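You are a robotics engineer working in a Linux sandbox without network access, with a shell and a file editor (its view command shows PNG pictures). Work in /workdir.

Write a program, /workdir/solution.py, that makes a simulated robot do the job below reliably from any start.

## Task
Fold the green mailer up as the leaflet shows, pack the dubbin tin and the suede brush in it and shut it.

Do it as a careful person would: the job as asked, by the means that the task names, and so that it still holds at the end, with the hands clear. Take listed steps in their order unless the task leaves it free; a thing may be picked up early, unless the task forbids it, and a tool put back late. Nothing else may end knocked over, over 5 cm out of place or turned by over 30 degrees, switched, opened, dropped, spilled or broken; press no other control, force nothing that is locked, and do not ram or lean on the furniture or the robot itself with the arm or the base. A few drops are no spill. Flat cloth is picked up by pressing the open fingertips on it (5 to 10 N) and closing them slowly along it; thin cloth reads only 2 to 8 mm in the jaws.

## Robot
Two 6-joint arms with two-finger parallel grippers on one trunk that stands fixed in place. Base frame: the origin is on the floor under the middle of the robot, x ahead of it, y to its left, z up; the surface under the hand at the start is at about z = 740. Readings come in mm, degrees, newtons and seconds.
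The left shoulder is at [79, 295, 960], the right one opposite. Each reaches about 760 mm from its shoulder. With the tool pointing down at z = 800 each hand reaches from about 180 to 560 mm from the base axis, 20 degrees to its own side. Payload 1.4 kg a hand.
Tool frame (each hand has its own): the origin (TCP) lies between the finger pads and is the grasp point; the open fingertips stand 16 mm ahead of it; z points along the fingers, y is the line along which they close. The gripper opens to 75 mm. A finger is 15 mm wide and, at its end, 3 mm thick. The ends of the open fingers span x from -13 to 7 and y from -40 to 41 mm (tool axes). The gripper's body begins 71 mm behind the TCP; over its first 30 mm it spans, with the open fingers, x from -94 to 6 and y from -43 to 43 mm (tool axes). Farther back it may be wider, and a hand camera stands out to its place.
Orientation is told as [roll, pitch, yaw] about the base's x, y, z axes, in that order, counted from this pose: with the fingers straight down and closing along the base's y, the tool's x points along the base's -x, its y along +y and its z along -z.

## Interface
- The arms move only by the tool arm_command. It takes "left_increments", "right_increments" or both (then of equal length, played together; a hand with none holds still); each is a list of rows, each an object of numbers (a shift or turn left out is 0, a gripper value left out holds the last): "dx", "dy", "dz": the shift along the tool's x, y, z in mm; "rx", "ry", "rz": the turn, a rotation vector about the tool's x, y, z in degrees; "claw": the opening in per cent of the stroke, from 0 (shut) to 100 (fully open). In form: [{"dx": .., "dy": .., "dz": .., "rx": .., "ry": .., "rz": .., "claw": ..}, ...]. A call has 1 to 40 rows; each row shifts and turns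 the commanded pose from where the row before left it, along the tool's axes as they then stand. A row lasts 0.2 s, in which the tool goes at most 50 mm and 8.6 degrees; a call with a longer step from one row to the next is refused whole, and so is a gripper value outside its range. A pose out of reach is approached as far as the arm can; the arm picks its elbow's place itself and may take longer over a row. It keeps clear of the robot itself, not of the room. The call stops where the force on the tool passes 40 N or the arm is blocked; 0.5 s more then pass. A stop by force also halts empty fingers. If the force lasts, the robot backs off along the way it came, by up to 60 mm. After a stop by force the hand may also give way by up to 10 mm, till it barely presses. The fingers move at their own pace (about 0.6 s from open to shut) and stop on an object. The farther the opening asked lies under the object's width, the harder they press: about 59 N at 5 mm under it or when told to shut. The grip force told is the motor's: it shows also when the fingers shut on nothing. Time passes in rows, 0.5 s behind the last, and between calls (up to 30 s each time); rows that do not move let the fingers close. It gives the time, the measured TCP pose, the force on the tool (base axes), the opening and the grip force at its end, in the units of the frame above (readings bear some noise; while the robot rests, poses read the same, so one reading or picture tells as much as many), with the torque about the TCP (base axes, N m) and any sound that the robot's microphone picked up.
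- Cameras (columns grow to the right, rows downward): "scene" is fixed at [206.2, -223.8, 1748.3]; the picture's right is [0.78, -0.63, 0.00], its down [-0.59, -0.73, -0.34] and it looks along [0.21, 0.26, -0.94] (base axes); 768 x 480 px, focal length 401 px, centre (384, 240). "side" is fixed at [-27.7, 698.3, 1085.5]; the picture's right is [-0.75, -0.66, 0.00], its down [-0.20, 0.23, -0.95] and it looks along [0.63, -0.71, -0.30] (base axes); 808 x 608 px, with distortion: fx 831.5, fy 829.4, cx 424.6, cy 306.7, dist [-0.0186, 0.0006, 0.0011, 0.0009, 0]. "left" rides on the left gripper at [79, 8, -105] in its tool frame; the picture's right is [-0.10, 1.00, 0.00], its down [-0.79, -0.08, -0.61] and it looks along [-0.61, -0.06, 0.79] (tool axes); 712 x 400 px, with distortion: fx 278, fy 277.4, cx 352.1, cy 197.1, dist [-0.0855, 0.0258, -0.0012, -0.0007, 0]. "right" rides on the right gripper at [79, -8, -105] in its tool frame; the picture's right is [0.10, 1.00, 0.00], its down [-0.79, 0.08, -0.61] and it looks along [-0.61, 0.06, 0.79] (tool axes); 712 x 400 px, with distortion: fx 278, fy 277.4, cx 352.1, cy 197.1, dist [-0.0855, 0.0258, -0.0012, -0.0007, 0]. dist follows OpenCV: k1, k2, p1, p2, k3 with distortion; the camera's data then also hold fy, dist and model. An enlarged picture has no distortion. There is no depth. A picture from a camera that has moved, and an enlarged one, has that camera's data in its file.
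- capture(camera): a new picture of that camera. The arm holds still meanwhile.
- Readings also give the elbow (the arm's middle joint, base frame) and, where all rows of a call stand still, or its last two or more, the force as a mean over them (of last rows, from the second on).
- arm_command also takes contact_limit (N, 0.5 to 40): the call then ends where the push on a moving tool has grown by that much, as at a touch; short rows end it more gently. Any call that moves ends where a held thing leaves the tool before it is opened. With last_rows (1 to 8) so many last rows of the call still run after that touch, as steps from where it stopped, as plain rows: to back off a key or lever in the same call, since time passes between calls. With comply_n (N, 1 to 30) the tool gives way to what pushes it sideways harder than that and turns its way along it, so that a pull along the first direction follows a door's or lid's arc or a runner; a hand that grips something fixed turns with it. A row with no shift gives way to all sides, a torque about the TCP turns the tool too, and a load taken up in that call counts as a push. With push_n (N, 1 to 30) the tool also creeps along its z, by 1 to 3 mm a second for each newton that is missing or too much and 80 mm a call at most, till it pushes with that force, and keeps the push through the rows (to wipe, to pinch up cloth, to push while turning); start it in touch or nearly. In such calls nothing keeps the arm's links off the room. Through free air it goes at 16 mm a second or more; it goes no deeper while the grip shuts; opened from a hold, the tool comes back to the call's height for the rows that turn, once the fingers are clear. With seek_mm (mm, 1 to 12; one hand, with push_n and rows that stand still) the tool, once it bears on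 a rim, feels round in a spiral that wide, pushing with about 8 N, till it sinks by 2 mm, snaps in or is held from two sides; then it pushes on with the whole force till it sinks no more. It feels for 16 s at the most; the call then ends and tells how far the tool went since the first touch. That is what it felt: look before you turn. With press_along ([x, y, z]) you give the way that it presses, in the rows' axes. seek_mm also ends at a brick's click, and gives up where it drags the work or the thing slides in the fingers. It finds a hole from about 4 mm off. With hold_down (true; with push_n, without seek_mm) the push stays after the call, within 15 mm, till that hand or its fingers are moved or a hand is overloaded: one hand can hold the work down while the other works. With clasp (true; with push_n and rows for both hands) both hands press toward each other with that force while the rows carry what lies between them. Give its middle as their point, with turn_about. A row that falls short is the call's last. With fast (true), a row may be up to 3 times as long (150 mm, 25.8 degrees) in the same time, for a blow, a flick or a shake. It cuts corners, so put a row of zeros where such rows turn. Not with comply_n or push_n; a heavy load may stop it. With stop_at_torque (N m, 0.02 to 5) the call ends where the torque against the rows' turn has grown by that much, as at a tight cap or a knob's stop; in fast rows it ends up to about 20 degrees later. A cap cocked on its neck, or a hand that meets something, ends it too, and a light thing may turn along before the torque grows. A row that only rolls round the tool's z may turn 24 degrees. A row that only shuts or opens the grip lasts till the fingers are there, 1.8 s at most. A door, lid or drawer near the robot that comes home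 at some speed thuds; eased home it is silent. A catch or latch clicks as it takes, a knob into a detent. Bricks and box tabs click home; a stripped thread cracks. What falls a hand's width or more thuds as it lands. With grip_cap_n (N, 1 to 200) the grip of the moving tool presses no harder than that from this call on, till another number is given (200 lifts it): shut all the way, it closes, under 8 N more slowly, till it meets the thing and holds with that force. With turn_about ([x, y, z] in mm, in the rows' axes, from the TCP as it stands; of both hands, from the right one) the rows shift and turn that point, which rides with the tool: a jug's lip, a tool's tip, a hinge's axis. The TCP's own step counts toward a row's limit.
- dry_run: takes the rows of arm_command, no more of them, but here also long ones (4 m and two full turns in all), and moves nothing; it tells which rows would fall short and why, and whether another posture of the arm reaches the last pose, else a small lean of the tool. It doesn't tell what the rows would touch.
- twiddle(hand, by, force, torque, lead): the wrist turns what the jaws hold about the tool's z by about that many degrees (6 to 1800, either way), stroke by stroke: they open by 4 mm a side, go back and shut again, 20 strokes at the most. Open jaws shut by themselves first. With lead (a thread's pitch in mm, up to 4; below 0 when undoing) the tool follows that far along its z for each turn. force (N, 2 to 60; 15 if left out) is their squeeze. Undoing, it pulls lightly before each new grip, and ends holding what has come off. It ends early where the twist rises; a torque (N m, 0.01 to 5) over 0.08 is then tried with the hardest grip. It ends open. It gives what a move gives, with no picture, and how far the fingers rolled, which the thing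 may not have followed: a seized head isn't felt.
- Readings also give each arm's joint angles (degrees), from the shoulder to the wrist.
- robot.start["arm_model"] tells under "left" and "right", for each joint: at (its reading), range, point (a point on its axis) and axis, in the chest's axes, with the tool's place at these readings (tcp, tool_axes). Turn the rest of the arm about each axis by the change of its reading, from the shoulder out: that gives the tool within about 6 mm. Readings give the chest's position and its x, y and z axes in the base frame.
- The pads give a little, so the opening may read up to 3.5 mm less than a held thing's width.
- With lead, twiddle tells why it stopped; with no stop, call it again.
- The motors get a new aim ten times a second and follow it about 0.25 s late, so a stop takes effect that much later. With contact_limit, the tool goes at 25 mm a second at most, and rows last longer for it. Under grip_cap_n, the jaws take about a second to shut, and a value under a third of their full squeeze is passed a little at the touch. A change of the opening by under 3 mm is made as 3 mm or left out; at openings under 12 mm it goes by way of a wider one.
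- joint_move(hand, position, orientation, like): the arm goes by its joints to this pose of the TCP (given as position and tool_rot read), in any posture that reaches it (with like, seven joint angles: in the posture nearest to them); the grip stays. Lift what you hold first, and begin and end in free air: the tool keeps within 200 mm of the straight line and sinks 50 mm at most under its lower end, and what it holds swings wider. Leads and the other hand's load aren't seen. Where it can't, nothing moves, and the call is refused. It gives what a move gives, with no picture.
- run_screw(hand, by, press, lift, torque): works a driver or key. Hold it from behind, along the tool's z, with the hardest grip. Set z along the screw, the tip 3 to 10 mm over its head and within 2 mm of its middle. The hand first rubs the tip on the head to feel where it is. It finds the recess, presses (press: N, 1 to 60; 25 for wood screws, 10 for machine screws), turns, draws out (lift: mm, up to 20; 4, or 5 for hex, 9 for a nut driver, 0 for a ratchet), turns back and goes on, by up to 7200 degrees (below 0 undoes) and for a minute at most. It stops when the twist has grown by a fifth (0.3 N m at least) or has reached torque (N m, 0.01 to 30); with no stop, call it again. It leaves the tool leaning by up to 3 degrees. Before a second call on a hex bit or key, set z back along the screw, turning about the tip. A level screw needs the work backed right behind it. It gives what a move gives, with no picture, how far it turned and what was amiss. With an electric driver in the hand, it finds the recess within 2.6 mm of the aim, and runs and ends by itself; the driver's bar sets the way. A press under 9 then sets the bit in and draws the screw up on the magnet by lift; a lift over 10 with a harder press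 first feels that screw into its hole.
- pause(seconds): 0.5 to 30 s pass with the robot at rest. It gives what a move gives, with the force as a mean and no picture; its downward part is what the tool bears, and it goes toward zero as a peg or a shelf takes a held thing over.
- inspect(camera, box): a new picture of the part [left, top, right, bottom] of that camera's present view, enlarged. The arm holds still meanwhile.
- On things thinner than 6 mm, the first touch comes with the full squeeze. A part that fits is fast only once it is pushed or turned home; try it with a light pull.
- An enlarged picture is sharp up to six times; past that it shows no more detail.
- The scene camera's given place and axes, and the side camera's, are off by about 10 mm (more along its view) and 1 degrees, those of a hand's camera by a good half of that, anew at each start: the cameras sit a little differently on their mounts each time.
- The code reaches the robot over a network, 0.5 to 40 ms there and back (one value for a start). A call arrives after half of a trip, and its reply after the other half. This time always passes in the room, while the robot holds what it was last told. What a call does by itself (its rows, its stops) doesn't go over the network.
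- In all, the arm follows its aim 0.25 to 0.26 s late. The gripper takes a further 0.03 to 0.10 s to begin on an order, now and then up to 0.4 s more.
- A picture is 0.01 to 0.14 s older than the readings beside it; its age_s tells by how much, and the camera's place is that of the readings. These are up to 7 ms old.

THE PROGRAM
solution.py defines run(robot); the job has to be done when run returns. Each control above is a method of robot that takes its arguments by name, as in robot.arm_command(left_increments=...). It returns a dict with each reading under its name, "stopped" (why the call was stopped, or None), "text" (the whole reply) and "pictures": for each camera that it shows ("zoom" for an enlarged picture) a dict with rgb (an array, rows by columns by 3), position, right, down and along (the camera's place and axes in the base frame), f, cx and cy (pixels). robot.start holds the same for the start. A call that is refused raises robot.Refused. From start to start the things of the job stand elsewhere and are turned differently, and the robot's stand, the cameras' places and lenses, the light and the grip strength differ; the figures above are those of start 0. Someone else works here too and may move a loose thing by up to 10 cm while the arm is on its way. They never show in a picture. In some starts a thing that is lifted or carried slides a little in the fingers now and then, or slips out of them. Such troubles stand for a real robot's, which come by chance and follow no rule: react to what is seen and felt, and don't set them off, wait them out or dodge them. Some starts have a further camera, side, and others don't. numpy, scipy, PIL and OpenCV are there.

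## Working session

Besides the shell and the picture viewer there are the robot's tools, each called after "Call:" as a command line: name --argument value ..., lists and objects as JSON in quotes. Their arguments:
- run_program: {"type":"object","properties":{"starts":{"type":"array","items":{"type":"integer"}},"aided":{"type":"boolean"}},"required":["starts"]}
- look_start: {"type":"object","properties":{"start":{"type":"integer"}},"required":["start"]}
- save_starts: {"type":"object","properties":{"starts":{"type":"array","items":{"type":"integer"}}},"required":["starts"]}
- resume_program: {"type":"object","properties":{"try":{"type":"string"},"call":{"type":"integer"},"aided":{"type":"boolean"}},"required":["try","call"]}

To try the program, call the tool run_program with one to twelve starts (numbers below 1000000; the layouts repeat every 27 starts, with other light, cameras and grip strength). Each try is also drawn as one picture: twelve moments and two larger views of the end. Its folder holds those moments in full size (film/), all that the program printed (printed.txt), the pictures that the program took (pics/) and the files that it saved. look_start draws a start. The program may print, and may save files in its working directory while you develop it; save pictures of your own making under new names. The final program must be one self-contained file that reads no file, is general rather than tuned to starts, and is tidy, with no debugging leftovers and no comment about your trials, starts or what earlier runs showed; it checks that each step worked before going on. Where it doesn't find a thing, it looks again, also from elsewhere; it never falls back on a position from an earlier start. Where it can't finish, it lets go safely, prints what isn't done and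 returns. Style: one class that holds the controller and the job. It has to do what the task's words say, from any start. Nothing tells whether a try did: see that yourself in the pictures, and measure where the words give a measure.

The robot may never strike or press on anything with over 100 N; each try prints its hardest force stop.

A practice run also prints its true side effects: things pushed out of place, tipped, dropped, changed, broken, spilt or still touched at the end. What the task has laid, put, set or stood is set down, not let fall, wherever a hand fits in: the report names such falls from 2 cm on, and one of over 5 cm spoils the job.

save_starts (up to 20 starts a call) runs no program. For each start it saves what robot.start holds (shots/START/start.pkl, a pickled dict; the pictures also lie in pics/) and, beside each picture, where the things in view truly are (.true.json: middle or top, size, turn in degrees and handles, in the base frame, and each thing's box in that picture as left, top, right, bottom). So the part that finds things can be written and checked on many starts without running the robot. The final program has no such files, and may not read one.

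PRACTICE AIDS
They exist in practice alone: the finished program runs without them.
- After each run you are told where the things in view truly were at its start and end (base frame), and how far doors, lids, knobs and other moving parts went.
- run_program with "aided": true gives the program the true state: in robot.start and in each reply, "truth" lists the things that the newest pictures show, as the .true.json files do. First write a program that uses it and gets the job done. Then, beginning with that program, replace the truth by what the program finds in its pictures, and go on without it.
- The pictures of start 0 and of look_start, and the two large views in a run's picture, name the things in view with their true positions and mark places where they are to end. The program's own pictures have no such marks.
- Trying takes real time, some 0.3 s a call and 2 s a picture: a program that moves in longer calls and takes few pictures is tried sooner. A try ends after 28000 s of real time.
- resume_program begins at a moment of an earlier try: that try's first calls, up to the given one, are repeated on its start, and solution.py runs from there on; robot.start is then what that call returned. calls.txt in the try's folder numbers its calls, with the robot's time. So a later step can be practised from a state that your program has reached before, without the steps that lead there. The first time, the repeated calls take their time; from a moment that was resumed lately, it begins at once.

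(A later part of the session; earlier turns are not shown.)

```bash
        way, spot, rotation = self.basis.T @ ((*goal[:2], BENCH) - self.origin), self.tip(side), self.attitude(side)
        shares = np.linspace(0, 1, int(abs(angle) / 6 + np.linalg.norm(way) / 15) + 3)[1:]
        self.move(side, [way * share + spin(angle * share) @ spot + UP for share in shares],
                  [spin(angle * share) @ rotation for share in shares], rest=2)
        self.state[POSE] = *goal[:2], self.state[2] + angle
        self.use_frame(self.state)
        self.drop_lid(side)
E
sed -i 's/^from contextlib import suppress/from contextlib import suppress\nfrom itertools import product/' src/a_head.py
cat > src/g_fold.py <<'E'

    # ------------------------------------------------------------ the front and back walls

    def lift_tuck(self, side):
        """Hold the front wall down and raise the tuck flap's edge by friction, till the lid's crease takes a set."""
        self.use_frame(self.state, side)
        self.fly(-side, [(0, -110, 160), (0, -72, 70)], lean(-90, 12, 0), 0)
        self.glance(-side)
        rotation = lean(90, 8, 0)
        self.use_finger(side, rotation, 75, (0, 1, 0))
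        self.fly(side, [(0, 256, 160), (0, 256, 60)], rotation, 75)
        self.glance(side)
        z = self.touch(side, 0, 257)
        self.pin(-side, 0, -72, 24)
        self.disturb("lid", "tuck")
        self.move(side, [(0, 256, z - 1), (0, 218, z - 1.5)], [rotation, lean(90, 12, 0)], step=5)
        bends = ((4, 4, 4, 1), (0, 8, 9, 2), (0, 12, 15, 4), (0, 14, 21, 5), (0, 14, 27, 5), (0, 14, 32, 5))
        self.move(side, [tuck_edge(0, *bend[1:]) + (0, -30, z + 1.5) for bend in bends], step=14)
        self.move(side, [tuck_edge(0, 8, 32, 3) + (0, -5, 0), tuck_edge(0, 3, 28, 2) + (0, 25, 0), (0, 300, 80)])
        self.expect({"lid": 20})
        self.lift(-side, UP * 70)

    def break_creases(self, side):
        """Take the tuck flap and bend the blank at the front wall's crease, then at the back wall's."""
        def bend(front, back, lid, tuck):
            rotation = turn([front + back + lid + tuck - 90, 0, 0]) @ turn([0, 25, 0]) @ lean(0, 0, 0)
            return tuck_edge(front, back, lid, tuck, 24) + (20, 0, 0), rotation

        def follow(*bends):
            self.move(side, *zip(*(bend(*angles) for angles in bends)), step=15)
            self.check_grip(side, 1, 7)

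        self.use_frame(self.state, side)
        self.fly(-side, [(0, -110, 160), (0, -72, 70)], lean(-90, 12, 0), 0)
        self.glance(-side)
        self.pin(-side, 0, -72, 24)
        back, lid = self.angle("back"), self.angle("lid")
        spot, rotation = bend(0, back, lid, 0)[0] + UP * 5, bend(0, back, lid, max(0, 30 - lid - back))[1]
        self.point[side] = -TIP
        self.fly(side, [spot + (0, 70, 130), spot - rotation[:, 2] * 70], rotation, 50)
        self.glance(side)
        self.disturb("front", "back", "lid", "tuck")
        self.move(side, spot, rotation, step=15)
        self.grip(side, 20, 1, 7)
        follow(*((front, 5, 30, -0.3 * front) for front in (15, 30, 45, 55)))
        self.wait(3)
        follow((35, 0, 30, -7), (22, 0, 30, -4))
        self.lift(-side, (0, -15, 60))
        follow((10, 0, 30, -2), (-2, 0, 30, 0))
        self.fly(-side, (0, 5, 60), lean(-90, 25, 0))
        self.pin(-side, 0, 5, 22)
        follow(*((0, back, 32 - 0.05 * back, -0.3 * back) for back in (15, 30, 50, 70, 85, 95)))
        follow((0, 50, 20, 0))
        self.jaws(side, 50)
        self.shift(side, -60 * self.attitude(side)[:, 2])
        self.expect({"front": 20, "back": 42, "lid": 22, "tuck": 0})
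        self.lift(-side, (0, -30, 80))

    def sweep_wall(self, side, out, x, start, floor, force):
        """Get under the front (out -1) or the back wall, roll it well past upright and hold it there."""
        arc = (*start, (50, 35, 48), (70, 36, 45), (90, 37, 42), (110, 38, 38), (130, 39, 33), (150, 40, 28),
               (165, 41, 28))
        hinge = np.array([x, 53.5 * out, floor + CARD / 2])
        self.move(side, [hinge + radius * upright(angle) * (1, out, 1) for angle, radius, _ in arc],
                  [lean(90 * out, tilt, 0) for *_, tilt in arc], step=10)
        self.shift(side, UP * 0, rest=7, push_n=force)
        self.wait(8)
        self.move(side, self.aim(side) + np.array([(0, 20, 20), (0, 70, 28), (0, 110, 50)]) * (1, out, 1))
        self.command[side] = self.reading(side)

    def raise_front(self, side):
        """The hand on the lid's side holds the base while the other folds the front wall."""
        self.use_frame(self.state, side)
        self.fly(-side, [(25, -130, 160), (25, -120, 70)], lean(-90, 50, 0), 0)
        self.glance(-side)
        floor = self.touch(-side, 25, -117)
        self.fly(side, [(0, 90, 230), (0, 20, 120), (0, 20, 80)], lean(90, 25, 0), 0)
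        self.glance(side)
        self.pin(side, 0, 20, 16)
        self.disturb("front", "front ear", side=1)
        self.disturb("back", "lid", "front ear", side=-1)
        self.sweep_wall(-side, -1, 25, ((0, 55, 50), (0, 42, 50), (15, 39, 50), (30, 36, 50)), floor,
                        7 + 5 * self.tries[self.goal])
        self.expect({"front": 85})
        self.lift(side, (0, 10, 120))

    def raise_back(self, side):
        """The hand on the front wall's side holds the base while the other gets under the lid and folds the back."""
        self.use_frame(self.state, side)
        self.fly(-side, [(0, -60, 170), (0, -18, 80)], lean(-90, 20, 0), 0)
        self.glance(-side)
        self.pin(-side, 0, -18, 16)
        self.fly(side, [(0, 250, 190), (0, 230, 110), (0, 180, 45)], lean(90, 55, 0), 0)
        self.glance(side)
        self.disturb("front", "back", "lid", "tuck", "back ear", side=1)
        self.disturb("back ear", side=-1)
        self.sweep_wall(side, 1, 0, ((12, 70, 55), (22, 42, 55), (40, 36, 52)), 0, 12 + 4 * self.tries[self.goal])
        self.move(side, (0, 200, 70), lean(90, 45, 0))
        self.expect({"back": 82, "lid": 0})
        self.lift(-side, (0, -20, 100))

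    # ------------------------------------------------------------ the ears and the side walls

    def hold_base(self, side):
        """With the other hand, hold the base down in the half that is away from this hand's work."""
        self.use_frame(self.state, -side)
        x = 35 if self.angle("outer", -side) > 60 else 42
        self.fly(-side, [(160, -20, 190), (x + 25, 0, 110)], lean(-10, 26, 0), 0)
        self.glance(-side)
        self.move(-side, (x + 8, 0, 60))
        self.pin(-side, x, 0, 20)
        self.use_frame(self.state, side)

    def free_base(self, side):
        self.lift(-side, (-10, 0, 100))
        self.move(-side, (-190, -20, 160))

    def fold_ears(self, side):
        """Sweep those of this side's ears that stand out round into the box, past square."""
        self.hold_base(side)
        self.disturb("front ear", "back ear", "front", "back", "lid", side=side)
        self.fly(side, [(190, -60, 170), (170, -50, 90)], lean(-15, 40, -105), 0)
        self.glance(side)
        if self.angle("front ear", side) < 78:
            self.fly(side, [(150, -92, 60), (118, -92, 17)], lean(-15, 58, -105))
            self.move(side, [(116, -48, 16), (104, -30, 17), (84, -27, 20), (54, -36, 21)], step=10)
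            self.wait(6)
            self.move(side, [(90, -25, 19), (135, -15, 25)], step=20)
            self.expect({"front ear": 90}, side)
        if self.angle("back ear", side) < 78:
            self.fly(side, [(165, 0, 25), (170, 100, 20), (116, 96, 17)], lean(-32, 58, -122))
            self.move(side, [(114, 52, 16), (104, 32, 17), (84, 28, 20), (55, 35, 21)], step=10)
            self.wait(6)
            self.move(side, [(90, 25, 19), (135, 10, 30)], step=20)
            self.expect({"back ear": 90}, side)
        self.move(side, (180, 0, 70))
        self.free_base(side)

    def curl_flap(self, side):
        """Raise the side flap's edge by friction and roll it inward, so that the wall's top takes a set."""
        self.hold_base(side)
        rotation = wall_hand(8)
        self.use_finger(side, rotation, 75, (1, 0, 0))
        self.fly(side, [(205, 0, 170), (205, 0, 50)], rotation, 75)
        self.glance(side)
        z = self.touch(side, 199, 0)
        self.disturb("outer", "top", "inner", side=side)
        self.move(side, [(198, 0, z - 1), (175, 0, z - 1)], [rotation, wall_hand(12)], step=5)
        path = ((174, 12), (169, 25), (160, 36), (148, 42), (132, 42), (122, 38), (108, 33))
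        self.move(side, [(x, 0, z + height) for x, height in path], step=6)
        self.wait(3)
        self.move(side, [(180, 0, 45), (205, 0, 50), (215, 0, 90)])
        self.expect({"outer": 2, "top": 62, "inner": 8}, side)
        self.free_base(side)

    def raise_side(self, side):
        """Take the inner wall, and by it bend the outer wall up."""
        def spot(outer, inner, along=20):
            return (88.2, 0, 2) + (49.1 * heading(outer) + along * heading(inner))[[0, 2, 1]]

        self.hold_base(side)
        outer = self.angle("outer", side)
        inner = outer + self.angle("top", side) + self.angle("inner", side)
        self.fly(side, [(190, -10, 170), spot(outer, inner, 75)], wall_hand(90 - np.clip(inner, 50, 90)), 44)
        self.glance(side)
        self.disturb("outer", "top", "inner", side=side)
        self.move(side, spot(outer, inner), step=15)
        self.grip(side, 10, 1, 9)
        bends = ((15, 78), (30, 82), (45, 86), (60, 90), (76, 94))
        self.move(side, [spot(*bend) for bend in bends], [wall_hand(90 - bend[1]) for bend in bends], step=8)
        self.wait(5)
        self.jaws(side, 30)
        self.move(side, [spot(70, 94, 45), spot(60, 90, 70), (180, 0, 110)], wall_hand(0))
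        self.expect({"outer": 42, "top": 45, "inner": 8}, side)
        self.free_base(side)

    def square_walls(self, side):
        """Push the front and back walls upright, so that their ears clear the side walls' tops."""
        self.hold_base(side)
        self.disturb("front", "back", "lid")
        self.fly(side, [(190, -60, 170), (170, -70, 110)], lean(-15, 40, -105), 0)
        self.glance(side)
        if self.angle("back") < 85:
            self.fly(side, [(200, 0, 110), (190, 95, 60), (130, 95, 30), (68, 85, 28)], lean(0, 58, -90))
            self.move(side, (68, 52, 28), step=6)
            self.wait(2)
            self.move(side, (68, 80, 28), step=3)
            self.move(side, [(130, 95, 30), (190, 95, 60), (200, 0, 110), (150, -95, 90)], step=38)
        if self.angle("front") < 85:
            self.fly(side, [(80, -90, 50), (55, -85, 30)], lean(-60, 45, -120))
            self.move(side, (55, -52, 30), step=6)
            self.wait(2)
            self.move(side, (55, -80, 30), step=3)
            self.move(side, [(80, -90, 100), (180, -20, 130)])
        self.free_base(side)

    def roll_wall(self, side):
        """Stand the outer wall up and bring the inner one down in the open fingers, then seat its tabs."""
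        def press(x, z, outward, opening):
            self.use_finger(side, wall_hand(outward), opening, (1, 0, 0))
            self.move(side, (x, 0, z), wall_hand(outward), opening, step=8)

        self.hold_base(side)
        self.clicks[side] = 0
        self.fly(side, [(190, -10, 170), (150, -10, 120)], wall_hand(10), 48)
        self.glance(side)
        self.disturb("outer", "top", "inner", "front", "back", "lid", side=side)
        if self.wall_down(side):
            self.fly(side, (85, 0, 85), wall_hand(0), 34)
        else:
            self.use_finger(side, wall_hand(38), 48, (1, 0, 0))
            self.fly(side, [(195, 0, 90), (195, 0, 60), (185, 0, 38)], wall_hand(38))
            for pose in ((118, 38, 38, 48), (87, 38, 38, 48), (94, 31, 22, 44), (96, 26, 9, 40), (96, 16, 2, 36)):
                press(*pose)
        press(95, 9, 0, 34)
        self.point[side] = np.zeros(3)
        self.move(side, (85, 0, 12), opening=0, rest=6, grip_cap_n=45)
        self.holding[side] = 26
        self.move(side, (85, 0, 16), step=2)
        self.jaws(side, 16)
        self.move(side, (85, 0, 26), step=4)
        self.grip(side, 18)
        for _ in range(7):
            if self.clicks[side] < 2:
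                self.shift(side, -UP * 4)
        self.jaws(side, 26)
        self.move(side, [(85, 0, 90), (190, -20, 140)])
        self.expect({"outer": 90, "top": 80, "inner": 99}, side)
        self.free_base(side)

    def wall_down(self, side):
        return self.angle("outer", side) > 78 and self.angle("top", side) + self.angle("inner", side) > 160

    # ------------------------------------------------------------ the lid

    def fold_wing(self, side):
        """While the other hand holds the lid, sweep a wing round and pinch it flat onto the lid."""
        def beside_lid(x, y):
            return np.array([x, lid + y, 112])

        self.use_frame(self.state, side)
        self.fly(side, [(200, -40, 190), (190, -30, 130)], lean(-20, 30, -20), 44)
        self.glance(side)
        self.grip_lid(-side, 82)
        self.shift(-side, self.give(-side, -5 * UP), step=3)
        lid, rotation = 53.5 + 0.71 * (self.tip(-side)[1] - 53.5), lean(-5, 68, -5)
        self.disturb("wing", side=side)
        self.use_finger(side, rotation, 44, (0, 1, 0))
        self.fly(side, [beside_lid(190, 18) + UP * 18, beside_lid(140, 18)], rotation)
        self.steer(side, beside_lid(104, 16), tries=3)
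        self.steer(side, [beside_lid(103, -10), beside_lid(94, -22), beside_lid(78, -27)], beside=-side)
        self.wait(2)
        self.move(side, beside_lid(125, -20))
        self.point[side] = np.zeros(3)
        self.move(side, beside_lid(125, 2))
        self.steer(side, [beside_lid(116, 2), beside_lid(66, 2)], beside=-side)
        self.shift(side, (-8, 0, 0), opening=26, step=3)
        self.grip(side, 12)
        self.wait(6)
        self.jaws(side, 40)
        self.move(side, [beside_lid(130, 0), (200, 0, 130)], step=20)
        self.drop_lid(-side)
        self.expect({"wing": 100}, side)

    def back_box(self):
        """Set the left hand's fingertips behind the box, which would slide away from the right hand."""
        self.use_frame(self.state)
        self.fly(-1, [(-40, 190, 170), (-20, 150, 90)], lean(95, 45, 185), 0)
        self.glance(-1)
        self.fly(-1, [(0, 120, 55), (0, 85, 36)], lean(95, 60, 185))
        self.move(-1, (0, 56, 36), step=8)

    def bend_tuck(self):
        """Take the tuck flap and turn it forward about its crease."""
        self.back_box()
        ajar, tuck = self.ajar(), self.angle("tuck")
        tilt = max(10, 90 - ajar + tuck)
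        self.fly(1, [(0, -140, 230), on_tuck(ajar, tuck, 62)], tuck_hand(tilt), 50)
        self.glance(1)
        self.disturb("lid", "tuck")
        self.move(1, on_tuck(ajar, tuck, 13), tuck_hand(tilt), step=10)
        self.steer(1, on_tuck(ajar, tuck, 13), tolerance=2, tries=3)
        self.grip(1, 40, 1.5, 8)
        for bend in (30, 55, 80, 94):
            if bend > tuck:
                lid = ajar + (92 - ajar) * bend / 94
                self.move(1, on_tuck(lid, bend, 13), tuck_hand(90 - lid + bend), step=10)
        self.wait(6)
        self.move(1, on_tuck(88, 62, 13), tuck_hand(64))
        self.jaws(1, 30)
        self.shift(1, -55 * self.attitude(1)[:, 2])
        self.expect({"tuck": 54})
        self.shift(-1, (0, 100, 40))

    def close_lid(self):
        """Cradle the tuck flap in the open fingers, and lead it down inside the front wall."""
        def rotation(ajar, tuck):
            return tuck_hand(np.clip(tuck - ajar + 25, 14, 55))

        self.back_box()
        ajar, tuck = self.ajar(), self.angle("tuck")
        self.use_finger(1, tuck_hand(30), 30, (0, -1, 0))
        self.fly(1, [(0, -140, 230), on_tuck(ajar, tuck, 60, 40)], rotation(ajar, tuck), 30)
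        self.glance(1)
        self.disturb("lid", "tuck", "left wing", "right wing")
        self.fly(1, on_tuck(ajar, tuck, 26, 25), rotation(ajar, tuck))
        self.steer(1, on_tuck(ajar, tuck, 26, 12), tolerance=2, tries=3)
        path = [(lid, max(bend, tuck + 3)) for lid, bend in (
            (82, tuck + 3), (70, tuck + 4), (57, tuck + 6), (50, 72), (45, 88), (41, 104), (36, 117), (28, 123),
            (20, 120), (15, 114)) if lid < ajar]
        self.steer(1, [on_tuck(*bends, 28, 2) for bends in path], [rotation(*bends) for bends in path], beside=-1)
        self.move(1, self.aim(1) + np.array([(0, -14, 2), (0, -24, 70)]), opening=36, step=10)
        self.expect({"lid": 72, "tuck": 100, "left wing": 95, "right wing": 95})
        self.shift(-1, (0, 100, 40))

    def press_lid(self):
        """Press the lid home near its front edge."""
        self.use_frame(self.state)
        self.fly(1, [(0, -80, 170), (0, -36, 110)], tuck_hand(12), 0)
        self.disturb("lid")
        self.move(1, (0, -36, 42), step=5, contact_limit=12)
        self.shift(1, -UP * 4, step=2)
        self.wait(8)
        self.move(1, (0, -38, 130), step=10)
        self.expect({"lid": 180 - self.angle("back"), "tuck": 90})
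E
cat > src/h_job.py <<'E'

    # ------------------------------------------------------------ the job

    def place_blank(self):
        """The next move that brings the flat blank to where its lid points at one hand, if any is needed."""
        angle = wrap(self.berth[2] - self.state[2])
        if abs(angle) > 14:
            astray = self.hub - self.in_room(BLANK_CENTRE)[:2]
            push = self.plan_push(angle)
            if push and np.linalg.norm(astray) < 110 or np.linalg.norm(astray) < 20:
                if push is None:
                    raise LookupError("there is no room to turn the blank")
                return f"turn the blank by {abs(angle) // 30 * 30:.0f} degrees or more", self.turn_blank, *push
            return "slide the blank to where it can be turned", self.drag_blank, self.state[:2] + astray
        if not self.at(self.berth, 30, 14):
            return "slide the blank between the hands", self.drag_blank, self.berth
        return None

    def next_wall_step(self):
        """The next step toward standing front and back walls, if any is needed."""
        front, back, lid = map(self.angle, ("front", "back", "lid"))
        if front < 8 and back < 20 and lid < 12:
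            return self.place_blank() or ("lift the tuck flap", self.lift_tuck, self.lead)
        if not self.at(self.berth, 70, 180):
            return "slide the blank back between the hands", self.drag_blank, self.berth
        if front < 7 or back < 20:
            return "break the walls' creases", self.break_creases, self.lead
        if front < (82 if self.tries["raise the front wall"] < 3 else 70):
            return "raise the front wall", self.raise_front, self.lead
        if back < (80 if self.tries["raise the back wall"] < 3 else 70):
            return "raise the back wall", self.raise_back, self.lead
        return None

    def next_side_step(self):
        """The next step toward finished side walls, if any is needed."""
        for side, word in HANDS.items():
            if self.angle("outer", side) < 20 and min(self.angle(f"{end} ear", side) for end in ("front", "back")) < 70:
                return f"fold the {word} ears in", self.fold_ears, side
        for side, word in HANDS.items():
            if self.angle("outer", side) < 25:
                if self.angle("top", side) + self.angle("inner", side) < 45:
                    return f"curl the {word} flap", self.curl_flap, side
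                return f"raise the {word} wall", self.raise_side, side
            if not self.wall_down(side) or self.clicks[side] < 2 and self.tries[f"roll the {word} wall in"] < 3:
                squarings = self.tries[f"square the walls for the {word} side"]
                if min(self.angle("front"), self.angle("back")) < 83 and squarings <= self.tries[
                        f"roll the {word} wall in"]:
                    return f"square the walls for the {word} side", self.square_walls, side
                return f"roll the {word} wall in", self.roll_wall, side
        return None

    def next_lid_step(self):
        """The next step toward a shut lid, if any is needed."""
        if self.ajar() < 35:
            if self.ajar() > 3 or not self.tries["press the lid home"]:
                return "press the lid home", self.press_lid
            return None
        for side, word in HANDS.items():
            if self.angle("wing", side) < 88:
                if not self.at((*self.desk, -90), 45, 12):
                    return "turn the box to face the robot", self.swing_box, (*self.desk, -90)
                return f"fold the {word} wing", self.fold_wing, side
        if not self.at((self.desk[0] + 15, 0, 0), 45, 12):
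            return "turn the box sideways", self.swing_box, (self.desk[0] + 15, 0, 0)
        if self.angle("tuck") < 42:
            return "bend the tuck flap", self.bend_tuck
        return "close the lid", self.close_lid

    def next_step(self):
        """What is to be done next: its description, its method and the method's arguments."""
        if all(map(self.packed, THINGS)):
            return self.next_lid_step()
        for name in THINGS:
            if not self.wall_down(-1) and self.parking(name)[1] > 18 and self.tries[f"set the {name} aside"] < 3:
                return f"set the {name} aside", self.park, name
        if not self.tries["turn the box to face the robot"] and (step := self.next_wall_step()):
            return step
        if not self.at((*self.desk, -90), 45, 12):
            return "turn the box to face the robot", self.swing_box, (*self.desk, -90)
        name = "tin" if self.packed("brush") else "brush"
        return self.next_side_step() or (f"pack the {name}", self.pack, name)

    def attempt(self, step, *arguments):
        """Run a step, and look at what came of it."""
        try:
            step(*arguments)
        except (RuntimeError, self.robot.Refused) as trouble:
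            print(f"{self.goal}: {trouble}")
            self.command = {side: self.reading(side) for side in HANDS}
        self.survey()
        if step in (self.park, self.pack):
            self.spot(*arguments)

    def run(self):
        self.goal = "find the mailer, the tin and the brush"
        try:
            self.get_bearings()
            while step := self.next_step():
                self.goal = step[0]
                self.tries[self.goal] += 1
                if self.tries[self.goal] > TRIES:
                    raise LookupError(f"{TRIES} tries were not enough")
                self.attempt(*step[1:])
            print("The mailer is folded, packed and shut.")
        except (LookupError, RuntimeError, self.robot.Refused) as trouble:
            print(f"Not done: could not {self.goal} ({trouble}); the steps after that are left undone.")
            for side in list(self.busy):
                with suppress(RuntimeError, self.robot.Refused):
                    self.retire(side)


def run(robot):
    MailerPacker(robot).run()
E
cat > src/dev.py <<'E'


import pickle, time, traceback, base64, zlib, sys
np.set_printoptions(precision=1, suppress=True, linewidth=200)
TN={'front':'front wall','back':'back wall','lid':'lid','tuck':'tuck flap'}
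for w in ('left','right'): TN.update({f'{w} front ear':f'{w} front ear',f'{w} back ear':f'{w} back ear',f'{w} outer':f'{w} outer wall',f'{w} top':f'{w} wall top',f'{w} inner':f'{w} inner wall',f'{w} wing':f'{w} lid wing'})
SH={n:{'front':'F','back':'B','lid':'lid','tuck':'tk'}.get(n) or ''.join(w[0] for w in n.split()) for n in CREASES}
class Spy:
    def __init__(s,r): s.r=r; s.start=r.start; s.Refused=r.Refused; s.n=0; s.d=None
    def __getattr__(s,k):
        def f(**kw):
            o=getattr(s.r,k)(**kw); s.n+=1; s.d.note(o); return o
        return f
class Dev(MailerPacker):
    def __init__(s,robot):
        s.f=open('log.txt','w',buffering=1); s.T={}; s.shown={}; s.t=0; s.k=0; s.nv=0; s.goal=''
        spy=Spy(robot); spy.d=s; super().__init__(spy); s.note(robot.start)
    def log(s,*a): print(*a,file=s.f)
    def note(s,r):
        s.t=r.get('t',s.t); s.T.update({t['name']:t for t in r.get('truth',[])})
    def true(s):
        o={SH[k]:round(s.T['green mailer '+n]['now']) for k,n in TN.items() if 'green mailer '+n in s.T}; m=s.T.get('green mailer')
        if m: o['M']='%d,%d,%d'%(*m['centre'][:2],m['yaw'])+(',t%d'%m['tilt'] if m['tilt'] else '')
        return o
    def delta(s):
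        now=s.true(); o=' '.join(f'{k}={v}' for k,v in now.items() if v!=s.shown.get(k,0)); s.shown=now; return o
    def line(s,side,tag):
        fr=sys._getframe(2); names=[]
        while fr and fr.f_code.co_name not in('attempt','run'): names.append(fr.f_code.co_name); fr=fr.f_back
        names=[n for n in names[::-1][1:] if n not in('move','shift')]
        f=lambda v:' '.join('%.0f'%(x+0) for x in np.round(v)+0.); a=s.tip(side)
        F=s.basis.T@np.array(s.reply[HANDS[side]+'_contact_force']); r=s.reply
        s.log(f"  [{s.t:.0f}] {HANDS[side][0]} {'.'.join(names)[:14]}{tag} ({f(a)}) e({f(s.aim(side)-a)}) F({f(F)}) o{s.opening(side):.0f} |",s.delta(),(r.get('stopped') or '')[:40],r.get('heard') or '',*['SHORT '+str(r[k])[:90] for k in r if 'out of reach' in k])
    def send(s,side,rows,**o):
        try: return super().send(side,rows,**o)
        finally: s.line(side,'')
    def wait(s,t): super().wait(t); s.log(f'  wait {t} |',s.delta())
    def overlay(s,v,tag):
        im=v['colour'].astype(np.uint8).copy(); i,px,w=s.green_edges(v,s.state); ok=s.edge_profiles(v,px,w,np.arange(-1.5,1.6)).max(1,initial=0)>.35
        for q,k in zip(px,ok): cv2.circle(im,tuple(map(int,q*8)),10,(255,255,0) if k else (255,0,0),-1,cv2.LINE_AA,3)
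        cv2.putText(im,f'{s.nv} {tag}',(5,20),0,.6,(255,255,255),2); cv2.imwrite(f'o{s.nv}.jpg',im[...,::-1])
    def prepare(s,p,side=0):
        v=super().prepare(p,side); v['raw']=p; return v
    def fit_mailer(s,v,unsure=(),search=None):
        s.nv+=1; before=(s.state.copy(),s.spread.copy()); t=time.process_time(); side=v['side']
        tip0=side and s.tip(side); q=super().fit_mailer(v,unsure,search)
        raw={k:a for k,a in v['raw'].items() if k!='rgb'}; raw['png']=cv2.imencode('.png',np.ascontiguousarray(v['raw']['rgb']))[1]
        pickle.dump(dict(raw=raw,side=side,reply={k:a for k,a in s.reply.items() if k not in('pictures','truth')},mount=s.mount,before=before,unsure=set(unsure),search=search,T=s.T,after=s.state),open(f'f{s.nv}.pkl','wb'))
        s.overlay(v,f"{HANDS.get(side,'scene')} {q or 0:.2f} {s.goal}"); T=s.true(); m=s.T.get('green mailer'); e=''
        if m: e='dM(%.0f %.0f %.1f)'%(*(s.state[:2]-m['centre'][:2]),wrap(s.state[2]-m['yaw']))
        bad=' '.join(f'{SH[n]}:{s.state[k]:.0f}/{T[SH[n]]}' for n,k in CREASES.items() if SH[n] in T and abs(s.state[k]-T[SH[n]])>(3 if n in LONG_ARMED else 7))
        s.log(f"{'  ' if side else ' '}fit{s.nv} {HANDS.get(side,'scene')} q{q or 0:.2f}/{s.agreement(v,s.state)[1]} {e}",s.state[ERRORS[side]] if side else '',bad and 'OFF '+bad,'%.1fs'%(time.process_time()-t))
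        return q
    def find_thing(s,v,name,c,reach,floor=0):
        o=super().find_thing(v,name,c,reach,floor); t=s.T.get({'tin':'dubbin tin','brush':'suede brush'}[name])
        s.log(f"  find {name} {HANDS.get(v['side'],'scene')} c{o[0]:.2f} {o[1]}",*(['true',t['centre'],t['yaw'],t['tilt']] if t else [])); return o
    def inside(s):
        m=s.T.get('green mailer'); o=''
        for n in ('dubbin tin','suede brush'):
            if m and n in s.T:
                p=spin(-m['yaw'])@(np.array(s.T[n]['centre'])-[*m['centre'][:2],740])
                if abs(p[0])<100 and abs(p[1])<70: o+=' %s(%.0f %.0f %.0f %s)'%(n.split()[1],*p,'%.0f'%wrap(s.T[n]['yaw']-m['yaw']-90,180) if 'brush' in n else '')
        return o
    KEEP=('command','mount','busy','holding','clicks','state','spread','unsure','wood','things','tries','edge','end','room','hub','desk','lead','berth','point','goal','k','nv')
    def get_bearings(s):
        if RESUME:
            D=pickle.loads(zlib.decompress(base64.b64decode(RESUME))); p=D.pop('scene'); p['rgb']=np.zeros(p.pop('shape'),np.uint8); s.__dict__.update(D); s.arms=D['arms']; s.room=s.room.astype(np.float32); s.scene=s.prepare(p); s.reply=s.robot.start; return
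        super().get_bearings(); cv2.imwrite('room.png',np.dstack([np.minimum(s.room*3,255),s.bare*90,s.bare*90])[::-1,::-1].astype(np.uint8))
        s.log('BEARINGS edge',s.edge,'end',s.end,'hub',s.hub,'desk',s.desk,'berth',s.berth,'mount',*s.mount.values(),'err',s.state[19:31])
    def next_step(s):
        D={k:getattr(s,k) for k in s.KEEP if hasattr(s,k)}; D['arms']=s.arms; D['room']=np.minimum(s.room,255).astype(np.uint8); p=s.scene['raw']; D['scene']={**{k:a for k,a in p.items() if k!='rgb'},'shape':p['rgb'].shape}
        pickle.dump((s.t,D),open(f's{s.k}.pkl','wb'))
        st=super().next_step(); s.log(f"#{s.k} t{s.t:.1f} [{' '.join(f'{k}={v}' for k,v in s.true().items() if v not in (0,1,-1))}]{s.inside()} ->",st and st[0]); s.k+=1
        if st and STOP and any(w in st[0] for w in STOP.split('|')) or s.k>LAST: raise SystemExit
        return st
def run(robot):
    if RESUME: robot.start.setdefault('arm_model',None); robot.start.setdefault('chest position',[0,0,960])
    d=Dev(robot); t=time.time(); import builtins
    globals()['print']=lambda *a,file=None:builtins.print(*([] if file else ['!!']),*a,file=d.f)
    try: d.run()
    except SystemExit: pass
    except Exception: d.log('!! EXC',traceback.format_exc()[-900:])
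    d.log('END t%.0f calls %d wall %.0f'%(d.t,d.robot.n,time.time()-t))
E
cat > mk.py <<'E'
"""mk.py final | mk.py dev [stop-words] [run step [nsteps]]"""
import sys,glob,pickle,base64,zlib
src=''.join(open(f).read() for f in sorted(glob.glob('src/?_*.py')))
if sys.argv[1]=='dev':
    a=sys.argv[2:]; stop=a[0] if a else ''; res=''; last=200
    if len(a)>1:
        r=glob.glob(f'runs/{a[1]}*')[0]; t,D=pickle.load(open(f'{r}/s{a[2]}.pkl','rb')); res=base64.b64encode(zlib.compress(pickle.dumps(D))).decode()
        if len(a)>3: last=int(a[2])+int(a[3])
        print(r[5:],[l.split()[0] for l in open(r+'/calls.txt') if len(l.split())>1 and l.split()[1]==str(t)])
    src=src[:src.index('\n\ndef run(robot)')]+open('src/dev.py').read()+f'STOP={stop!r}; LAST={last}\nRESUME={res!r}\n'
compile(src,'s','exec'); open('solution.py','w').write(src)
E
cat > lg.sh <<'E'
# lg.sh run [from-step to-step]  : summary, or the detail of steps
R=$(ls -d runs/$1* | tail -1)
if [ -z "$2" ]; then echo $R; grep -v '^  ' $R/log.txt | grep -v '^ fit.*q0.[7-9][0-9/]* dM([-0-9 .]*)  *[0-9.]*s$' | cut -c1-230
else awk -v a="$2" -v b="${3:-$2}" '/^#/{k=substr($1,2)+0; s=1} (s&&k>=a&&k<=b)||(!s&&a<0)' $R/log.txt | sed 's/ *$//; s/ |$//' | cut -c1-200; fi
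E
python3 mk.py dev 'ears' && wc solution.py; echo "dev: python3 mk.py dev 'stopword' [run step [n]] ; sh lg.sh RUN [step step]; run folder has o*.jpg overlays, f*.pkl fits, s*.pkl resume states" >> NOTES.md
```

```text
 1608  9929 87503 solution.py
```

Call:
run_program --starts '[1]' --aided true

```text
start 1: the program ran to its end; ended at 8 s after 8 calls; force stops 0; side effects: none; picture: runs/067_start1/film.png
truly, at the start (base frame, mm): green mailer middle [440.0, 87.0, 741.0], turned -177.0 degrees; dubbin tin middle [496.0, 318.0, 750.0], turned -97.0 degrees; green mailer inside top [440.0, 83.0, 743.0], turned -177.0 degrees; suede brush middle [582.0, -161.0, 752.0], turned -90.0 degrees; boot stud middle [458.0, -550.0, 870.0], turned -90.0 degrees; scrap tray middle [410.0, -415.0, 752.0], turned -90.0 degrees; worn stud middle [502.0, -550.0, 866.0], turned -90.0 degrees; green mailer tuck flap middle [453.0, -140.0, 741.0], turned to -0.0 degrees (shut 90.0, open 0.0); green mailer right lid wing middle [355.0, -74.0, 741.0], turned to 0.0 degrees (shut 90.0, open 0.0); green mailer right front ear middle [328.0, 157.0, 741.0], turned to -0.0 degrees (shut 90.0, open 0.0); green mailer lid middle [449.0, -67.0, 741.0], turned to -0.0 degrees (shut 90.0, open 0.0)
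truly, at the end (base frame, mm): green mailer middle [440.0, 87.0, 741.0], turned -177.0 degrees; dubbin tin middle [496.0, 318.0, 750.0], turned -97.0 degrees; green mailer inside top [440.0, 83.0, 743.0], turned -177.0 degrees; suede brush middle [582.0, -161.0, 752.0], turned -90.0 degrees; green mailer back wall middle [445.0, 9.0, 741.0], turned to -0.0 degrees (shut 90.0, open 0.0); green mailer right back ear middle [337.0, 4.0, 741.0], turned to 0.0 degrees (shut 90.0, open 0.0); green mailer right lid wing middle [355.0, -74.0, 741.0], turned to 0.0 degrees (shut 90.0, open 0.0); green mailer lid middle [449.0, -67.0, 741.0], turned to -0.0 degrees (shut 90.0, open 0.0); green mailer right outer wall middle [327.0, 80.0, 741.0], turned to -0.0 degrees (shut 90.0, open 0.0); green mailer right wall top middle [300.0, 79.0, 741.0], turned to 0.0 degrees (shut 90.0, open 0.0); green mailer tuck flap middle [453.0, -140.0, 741.0], turned to -0.0 degrees (shut 90.0, open 0.0); green mailer right inner wall middle [272.0, 77.0, 741.0], turned to 0.0 degrees (shut 90.0, open 0.0); green mailer left lid wing middle [544.0, -63.0, 741.0], turned to 0.0 degrees (shut 90.0, open 0.0); green mailer left back ear middle [553.0, 16.0, 741.0], turned to 0.0 degrees (shut 90.0, open 0.0); green mailer right front ear middle [328.0, 157.0, 741.0], turned to -0.0 degrees (shut 90.0, open 0.0); green mailer front wall middle [436.0, 164.0, 741.0], turned to 0.0 degrees (shut 90.0, open 0.0)
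truly, parts that move: green mailer tuck flap turns from 90 (shut) to 0 (open) degrees: -0 at the start, -0 to -0 on the way, -0 at the end; green mailer right lid wing turns from 90 (shut) to 0 (open) degrees: 0 at the start, 0 to 0 on the way, 0 at the end; green mailer right front ear turns from 90 (shut) to 0 (open) degrees: -0 at the start, -0 to -0 on the way, -0 at the end; green mailer lid turns from 90 (shut) to 0 (open) degrees: -0 at the start, -0 to -0 on the way, -0 at the end; green mailer front wall turns from 90 (shut) to 0 (open) degrees: 0 at the start, 0 to 0 on the way, 0 at the end; green mailer right outer wall turns from 90 (shut) to 0 (open) degrees: -0 at the start, -0 to -0 on the way, -0 at the end; green mailer right wall top turns from 90 (shut) to 0 (open) degrees: 0 at the start, 0 to 0 on the way, 0 at the end; green mailer right inner wall turns from 90 (shut) to 0 (open) degrees: 0 at the start, 0 to 0 on the way, 0 at the end
```

```bash
cd /workdir && cat lg.sh && cat mk.py && sh lg.sh 067 && wc src/*.py
```

```text
# lg.sh run [from-step to-step]  : summary, or the detail of steps
R=$(ls -d runs/$1* | tail -1)
if [ -z "$2" ]; then echo $R; grep -v '^  ' $R/log.txt | grep -v '^ fit.*q0.[7-9][0-9/]* dM([-0-9 .]*)  *[0-9.]*s$' | cut -c1-230
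else awk -v a="$2" -v b="${3:-$2}" '/^#/{k=substr($1,2)+0; s=1} (s&&k>=a&&k<=b)||(!s&&a<0)' $R/log.txt | sed 's/ *$//; s/ |$//' | cut -c1-200; fi
"""mk.py final | mk.py dev [stop-words] [run step [nsteps]]"""
import sys,glob,pickle,base64,zlib
src=''.join(open(f).read() for f in sorted(glob.glob('src/?_*.py')))
if sys.argv[1]=='dev':
    a=sys.argv[2:]; stop=a[0] if a else ''; res=''; last=200
    if len(a)>1:
        r=glob.glob(f'runs/{a[1]}*')[0]; t,D=pickle.load(open(f'{r}/s{a[2]}.pkl','rb')); res=base64.b64encode(zlib.compress(pickle.dumps(D))).decode()
        if len(a)>3: last=int(a[2])+int(a[3])
        print(r[5:],[l.split()[0] for l in open(r+'/calls.txt') if len(l.split())>1 and l.split()[1]==str(t)])
    src=src[:src.index('\n\ndef run(robot)')]+open('src/dev.py').read()+f'STOP={stop!r}; LAST={last}\nRESUME={res!r}\n'
compile(src,'s','exec'); open('solution.py','w').write(src)
runs/067_start1
!! Not done: could not find the mailer, the tin and the brush ('right_tool_rot'); the steps after that are left undone.
!! EXC                                 ~~~~~~~~~~^^^^^^^^^^^^^^^^^^^^
KeyError: 'right_tool_rot'

During handling of the above exception, another exception occurred:

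Traceback (most recent call last):
KeyError: 'right_tool_rot'

END t8 calls 8 wall 7
  144   869  5875 src/a_head.py
  218  1240 11447 src/b_arms.py
   71   506  4472 src/c_model.py
  271  1827 15684 src/d_vision.py
   83   467  6541 src/dev.py
  152   867  7960 src/e_survey.py
  233  1560 13217 src/f_place.py
  325  1927 16374 src/g_fold.py
  113   666  5949 src/h_job.py
 1610  9929 87519 total
```

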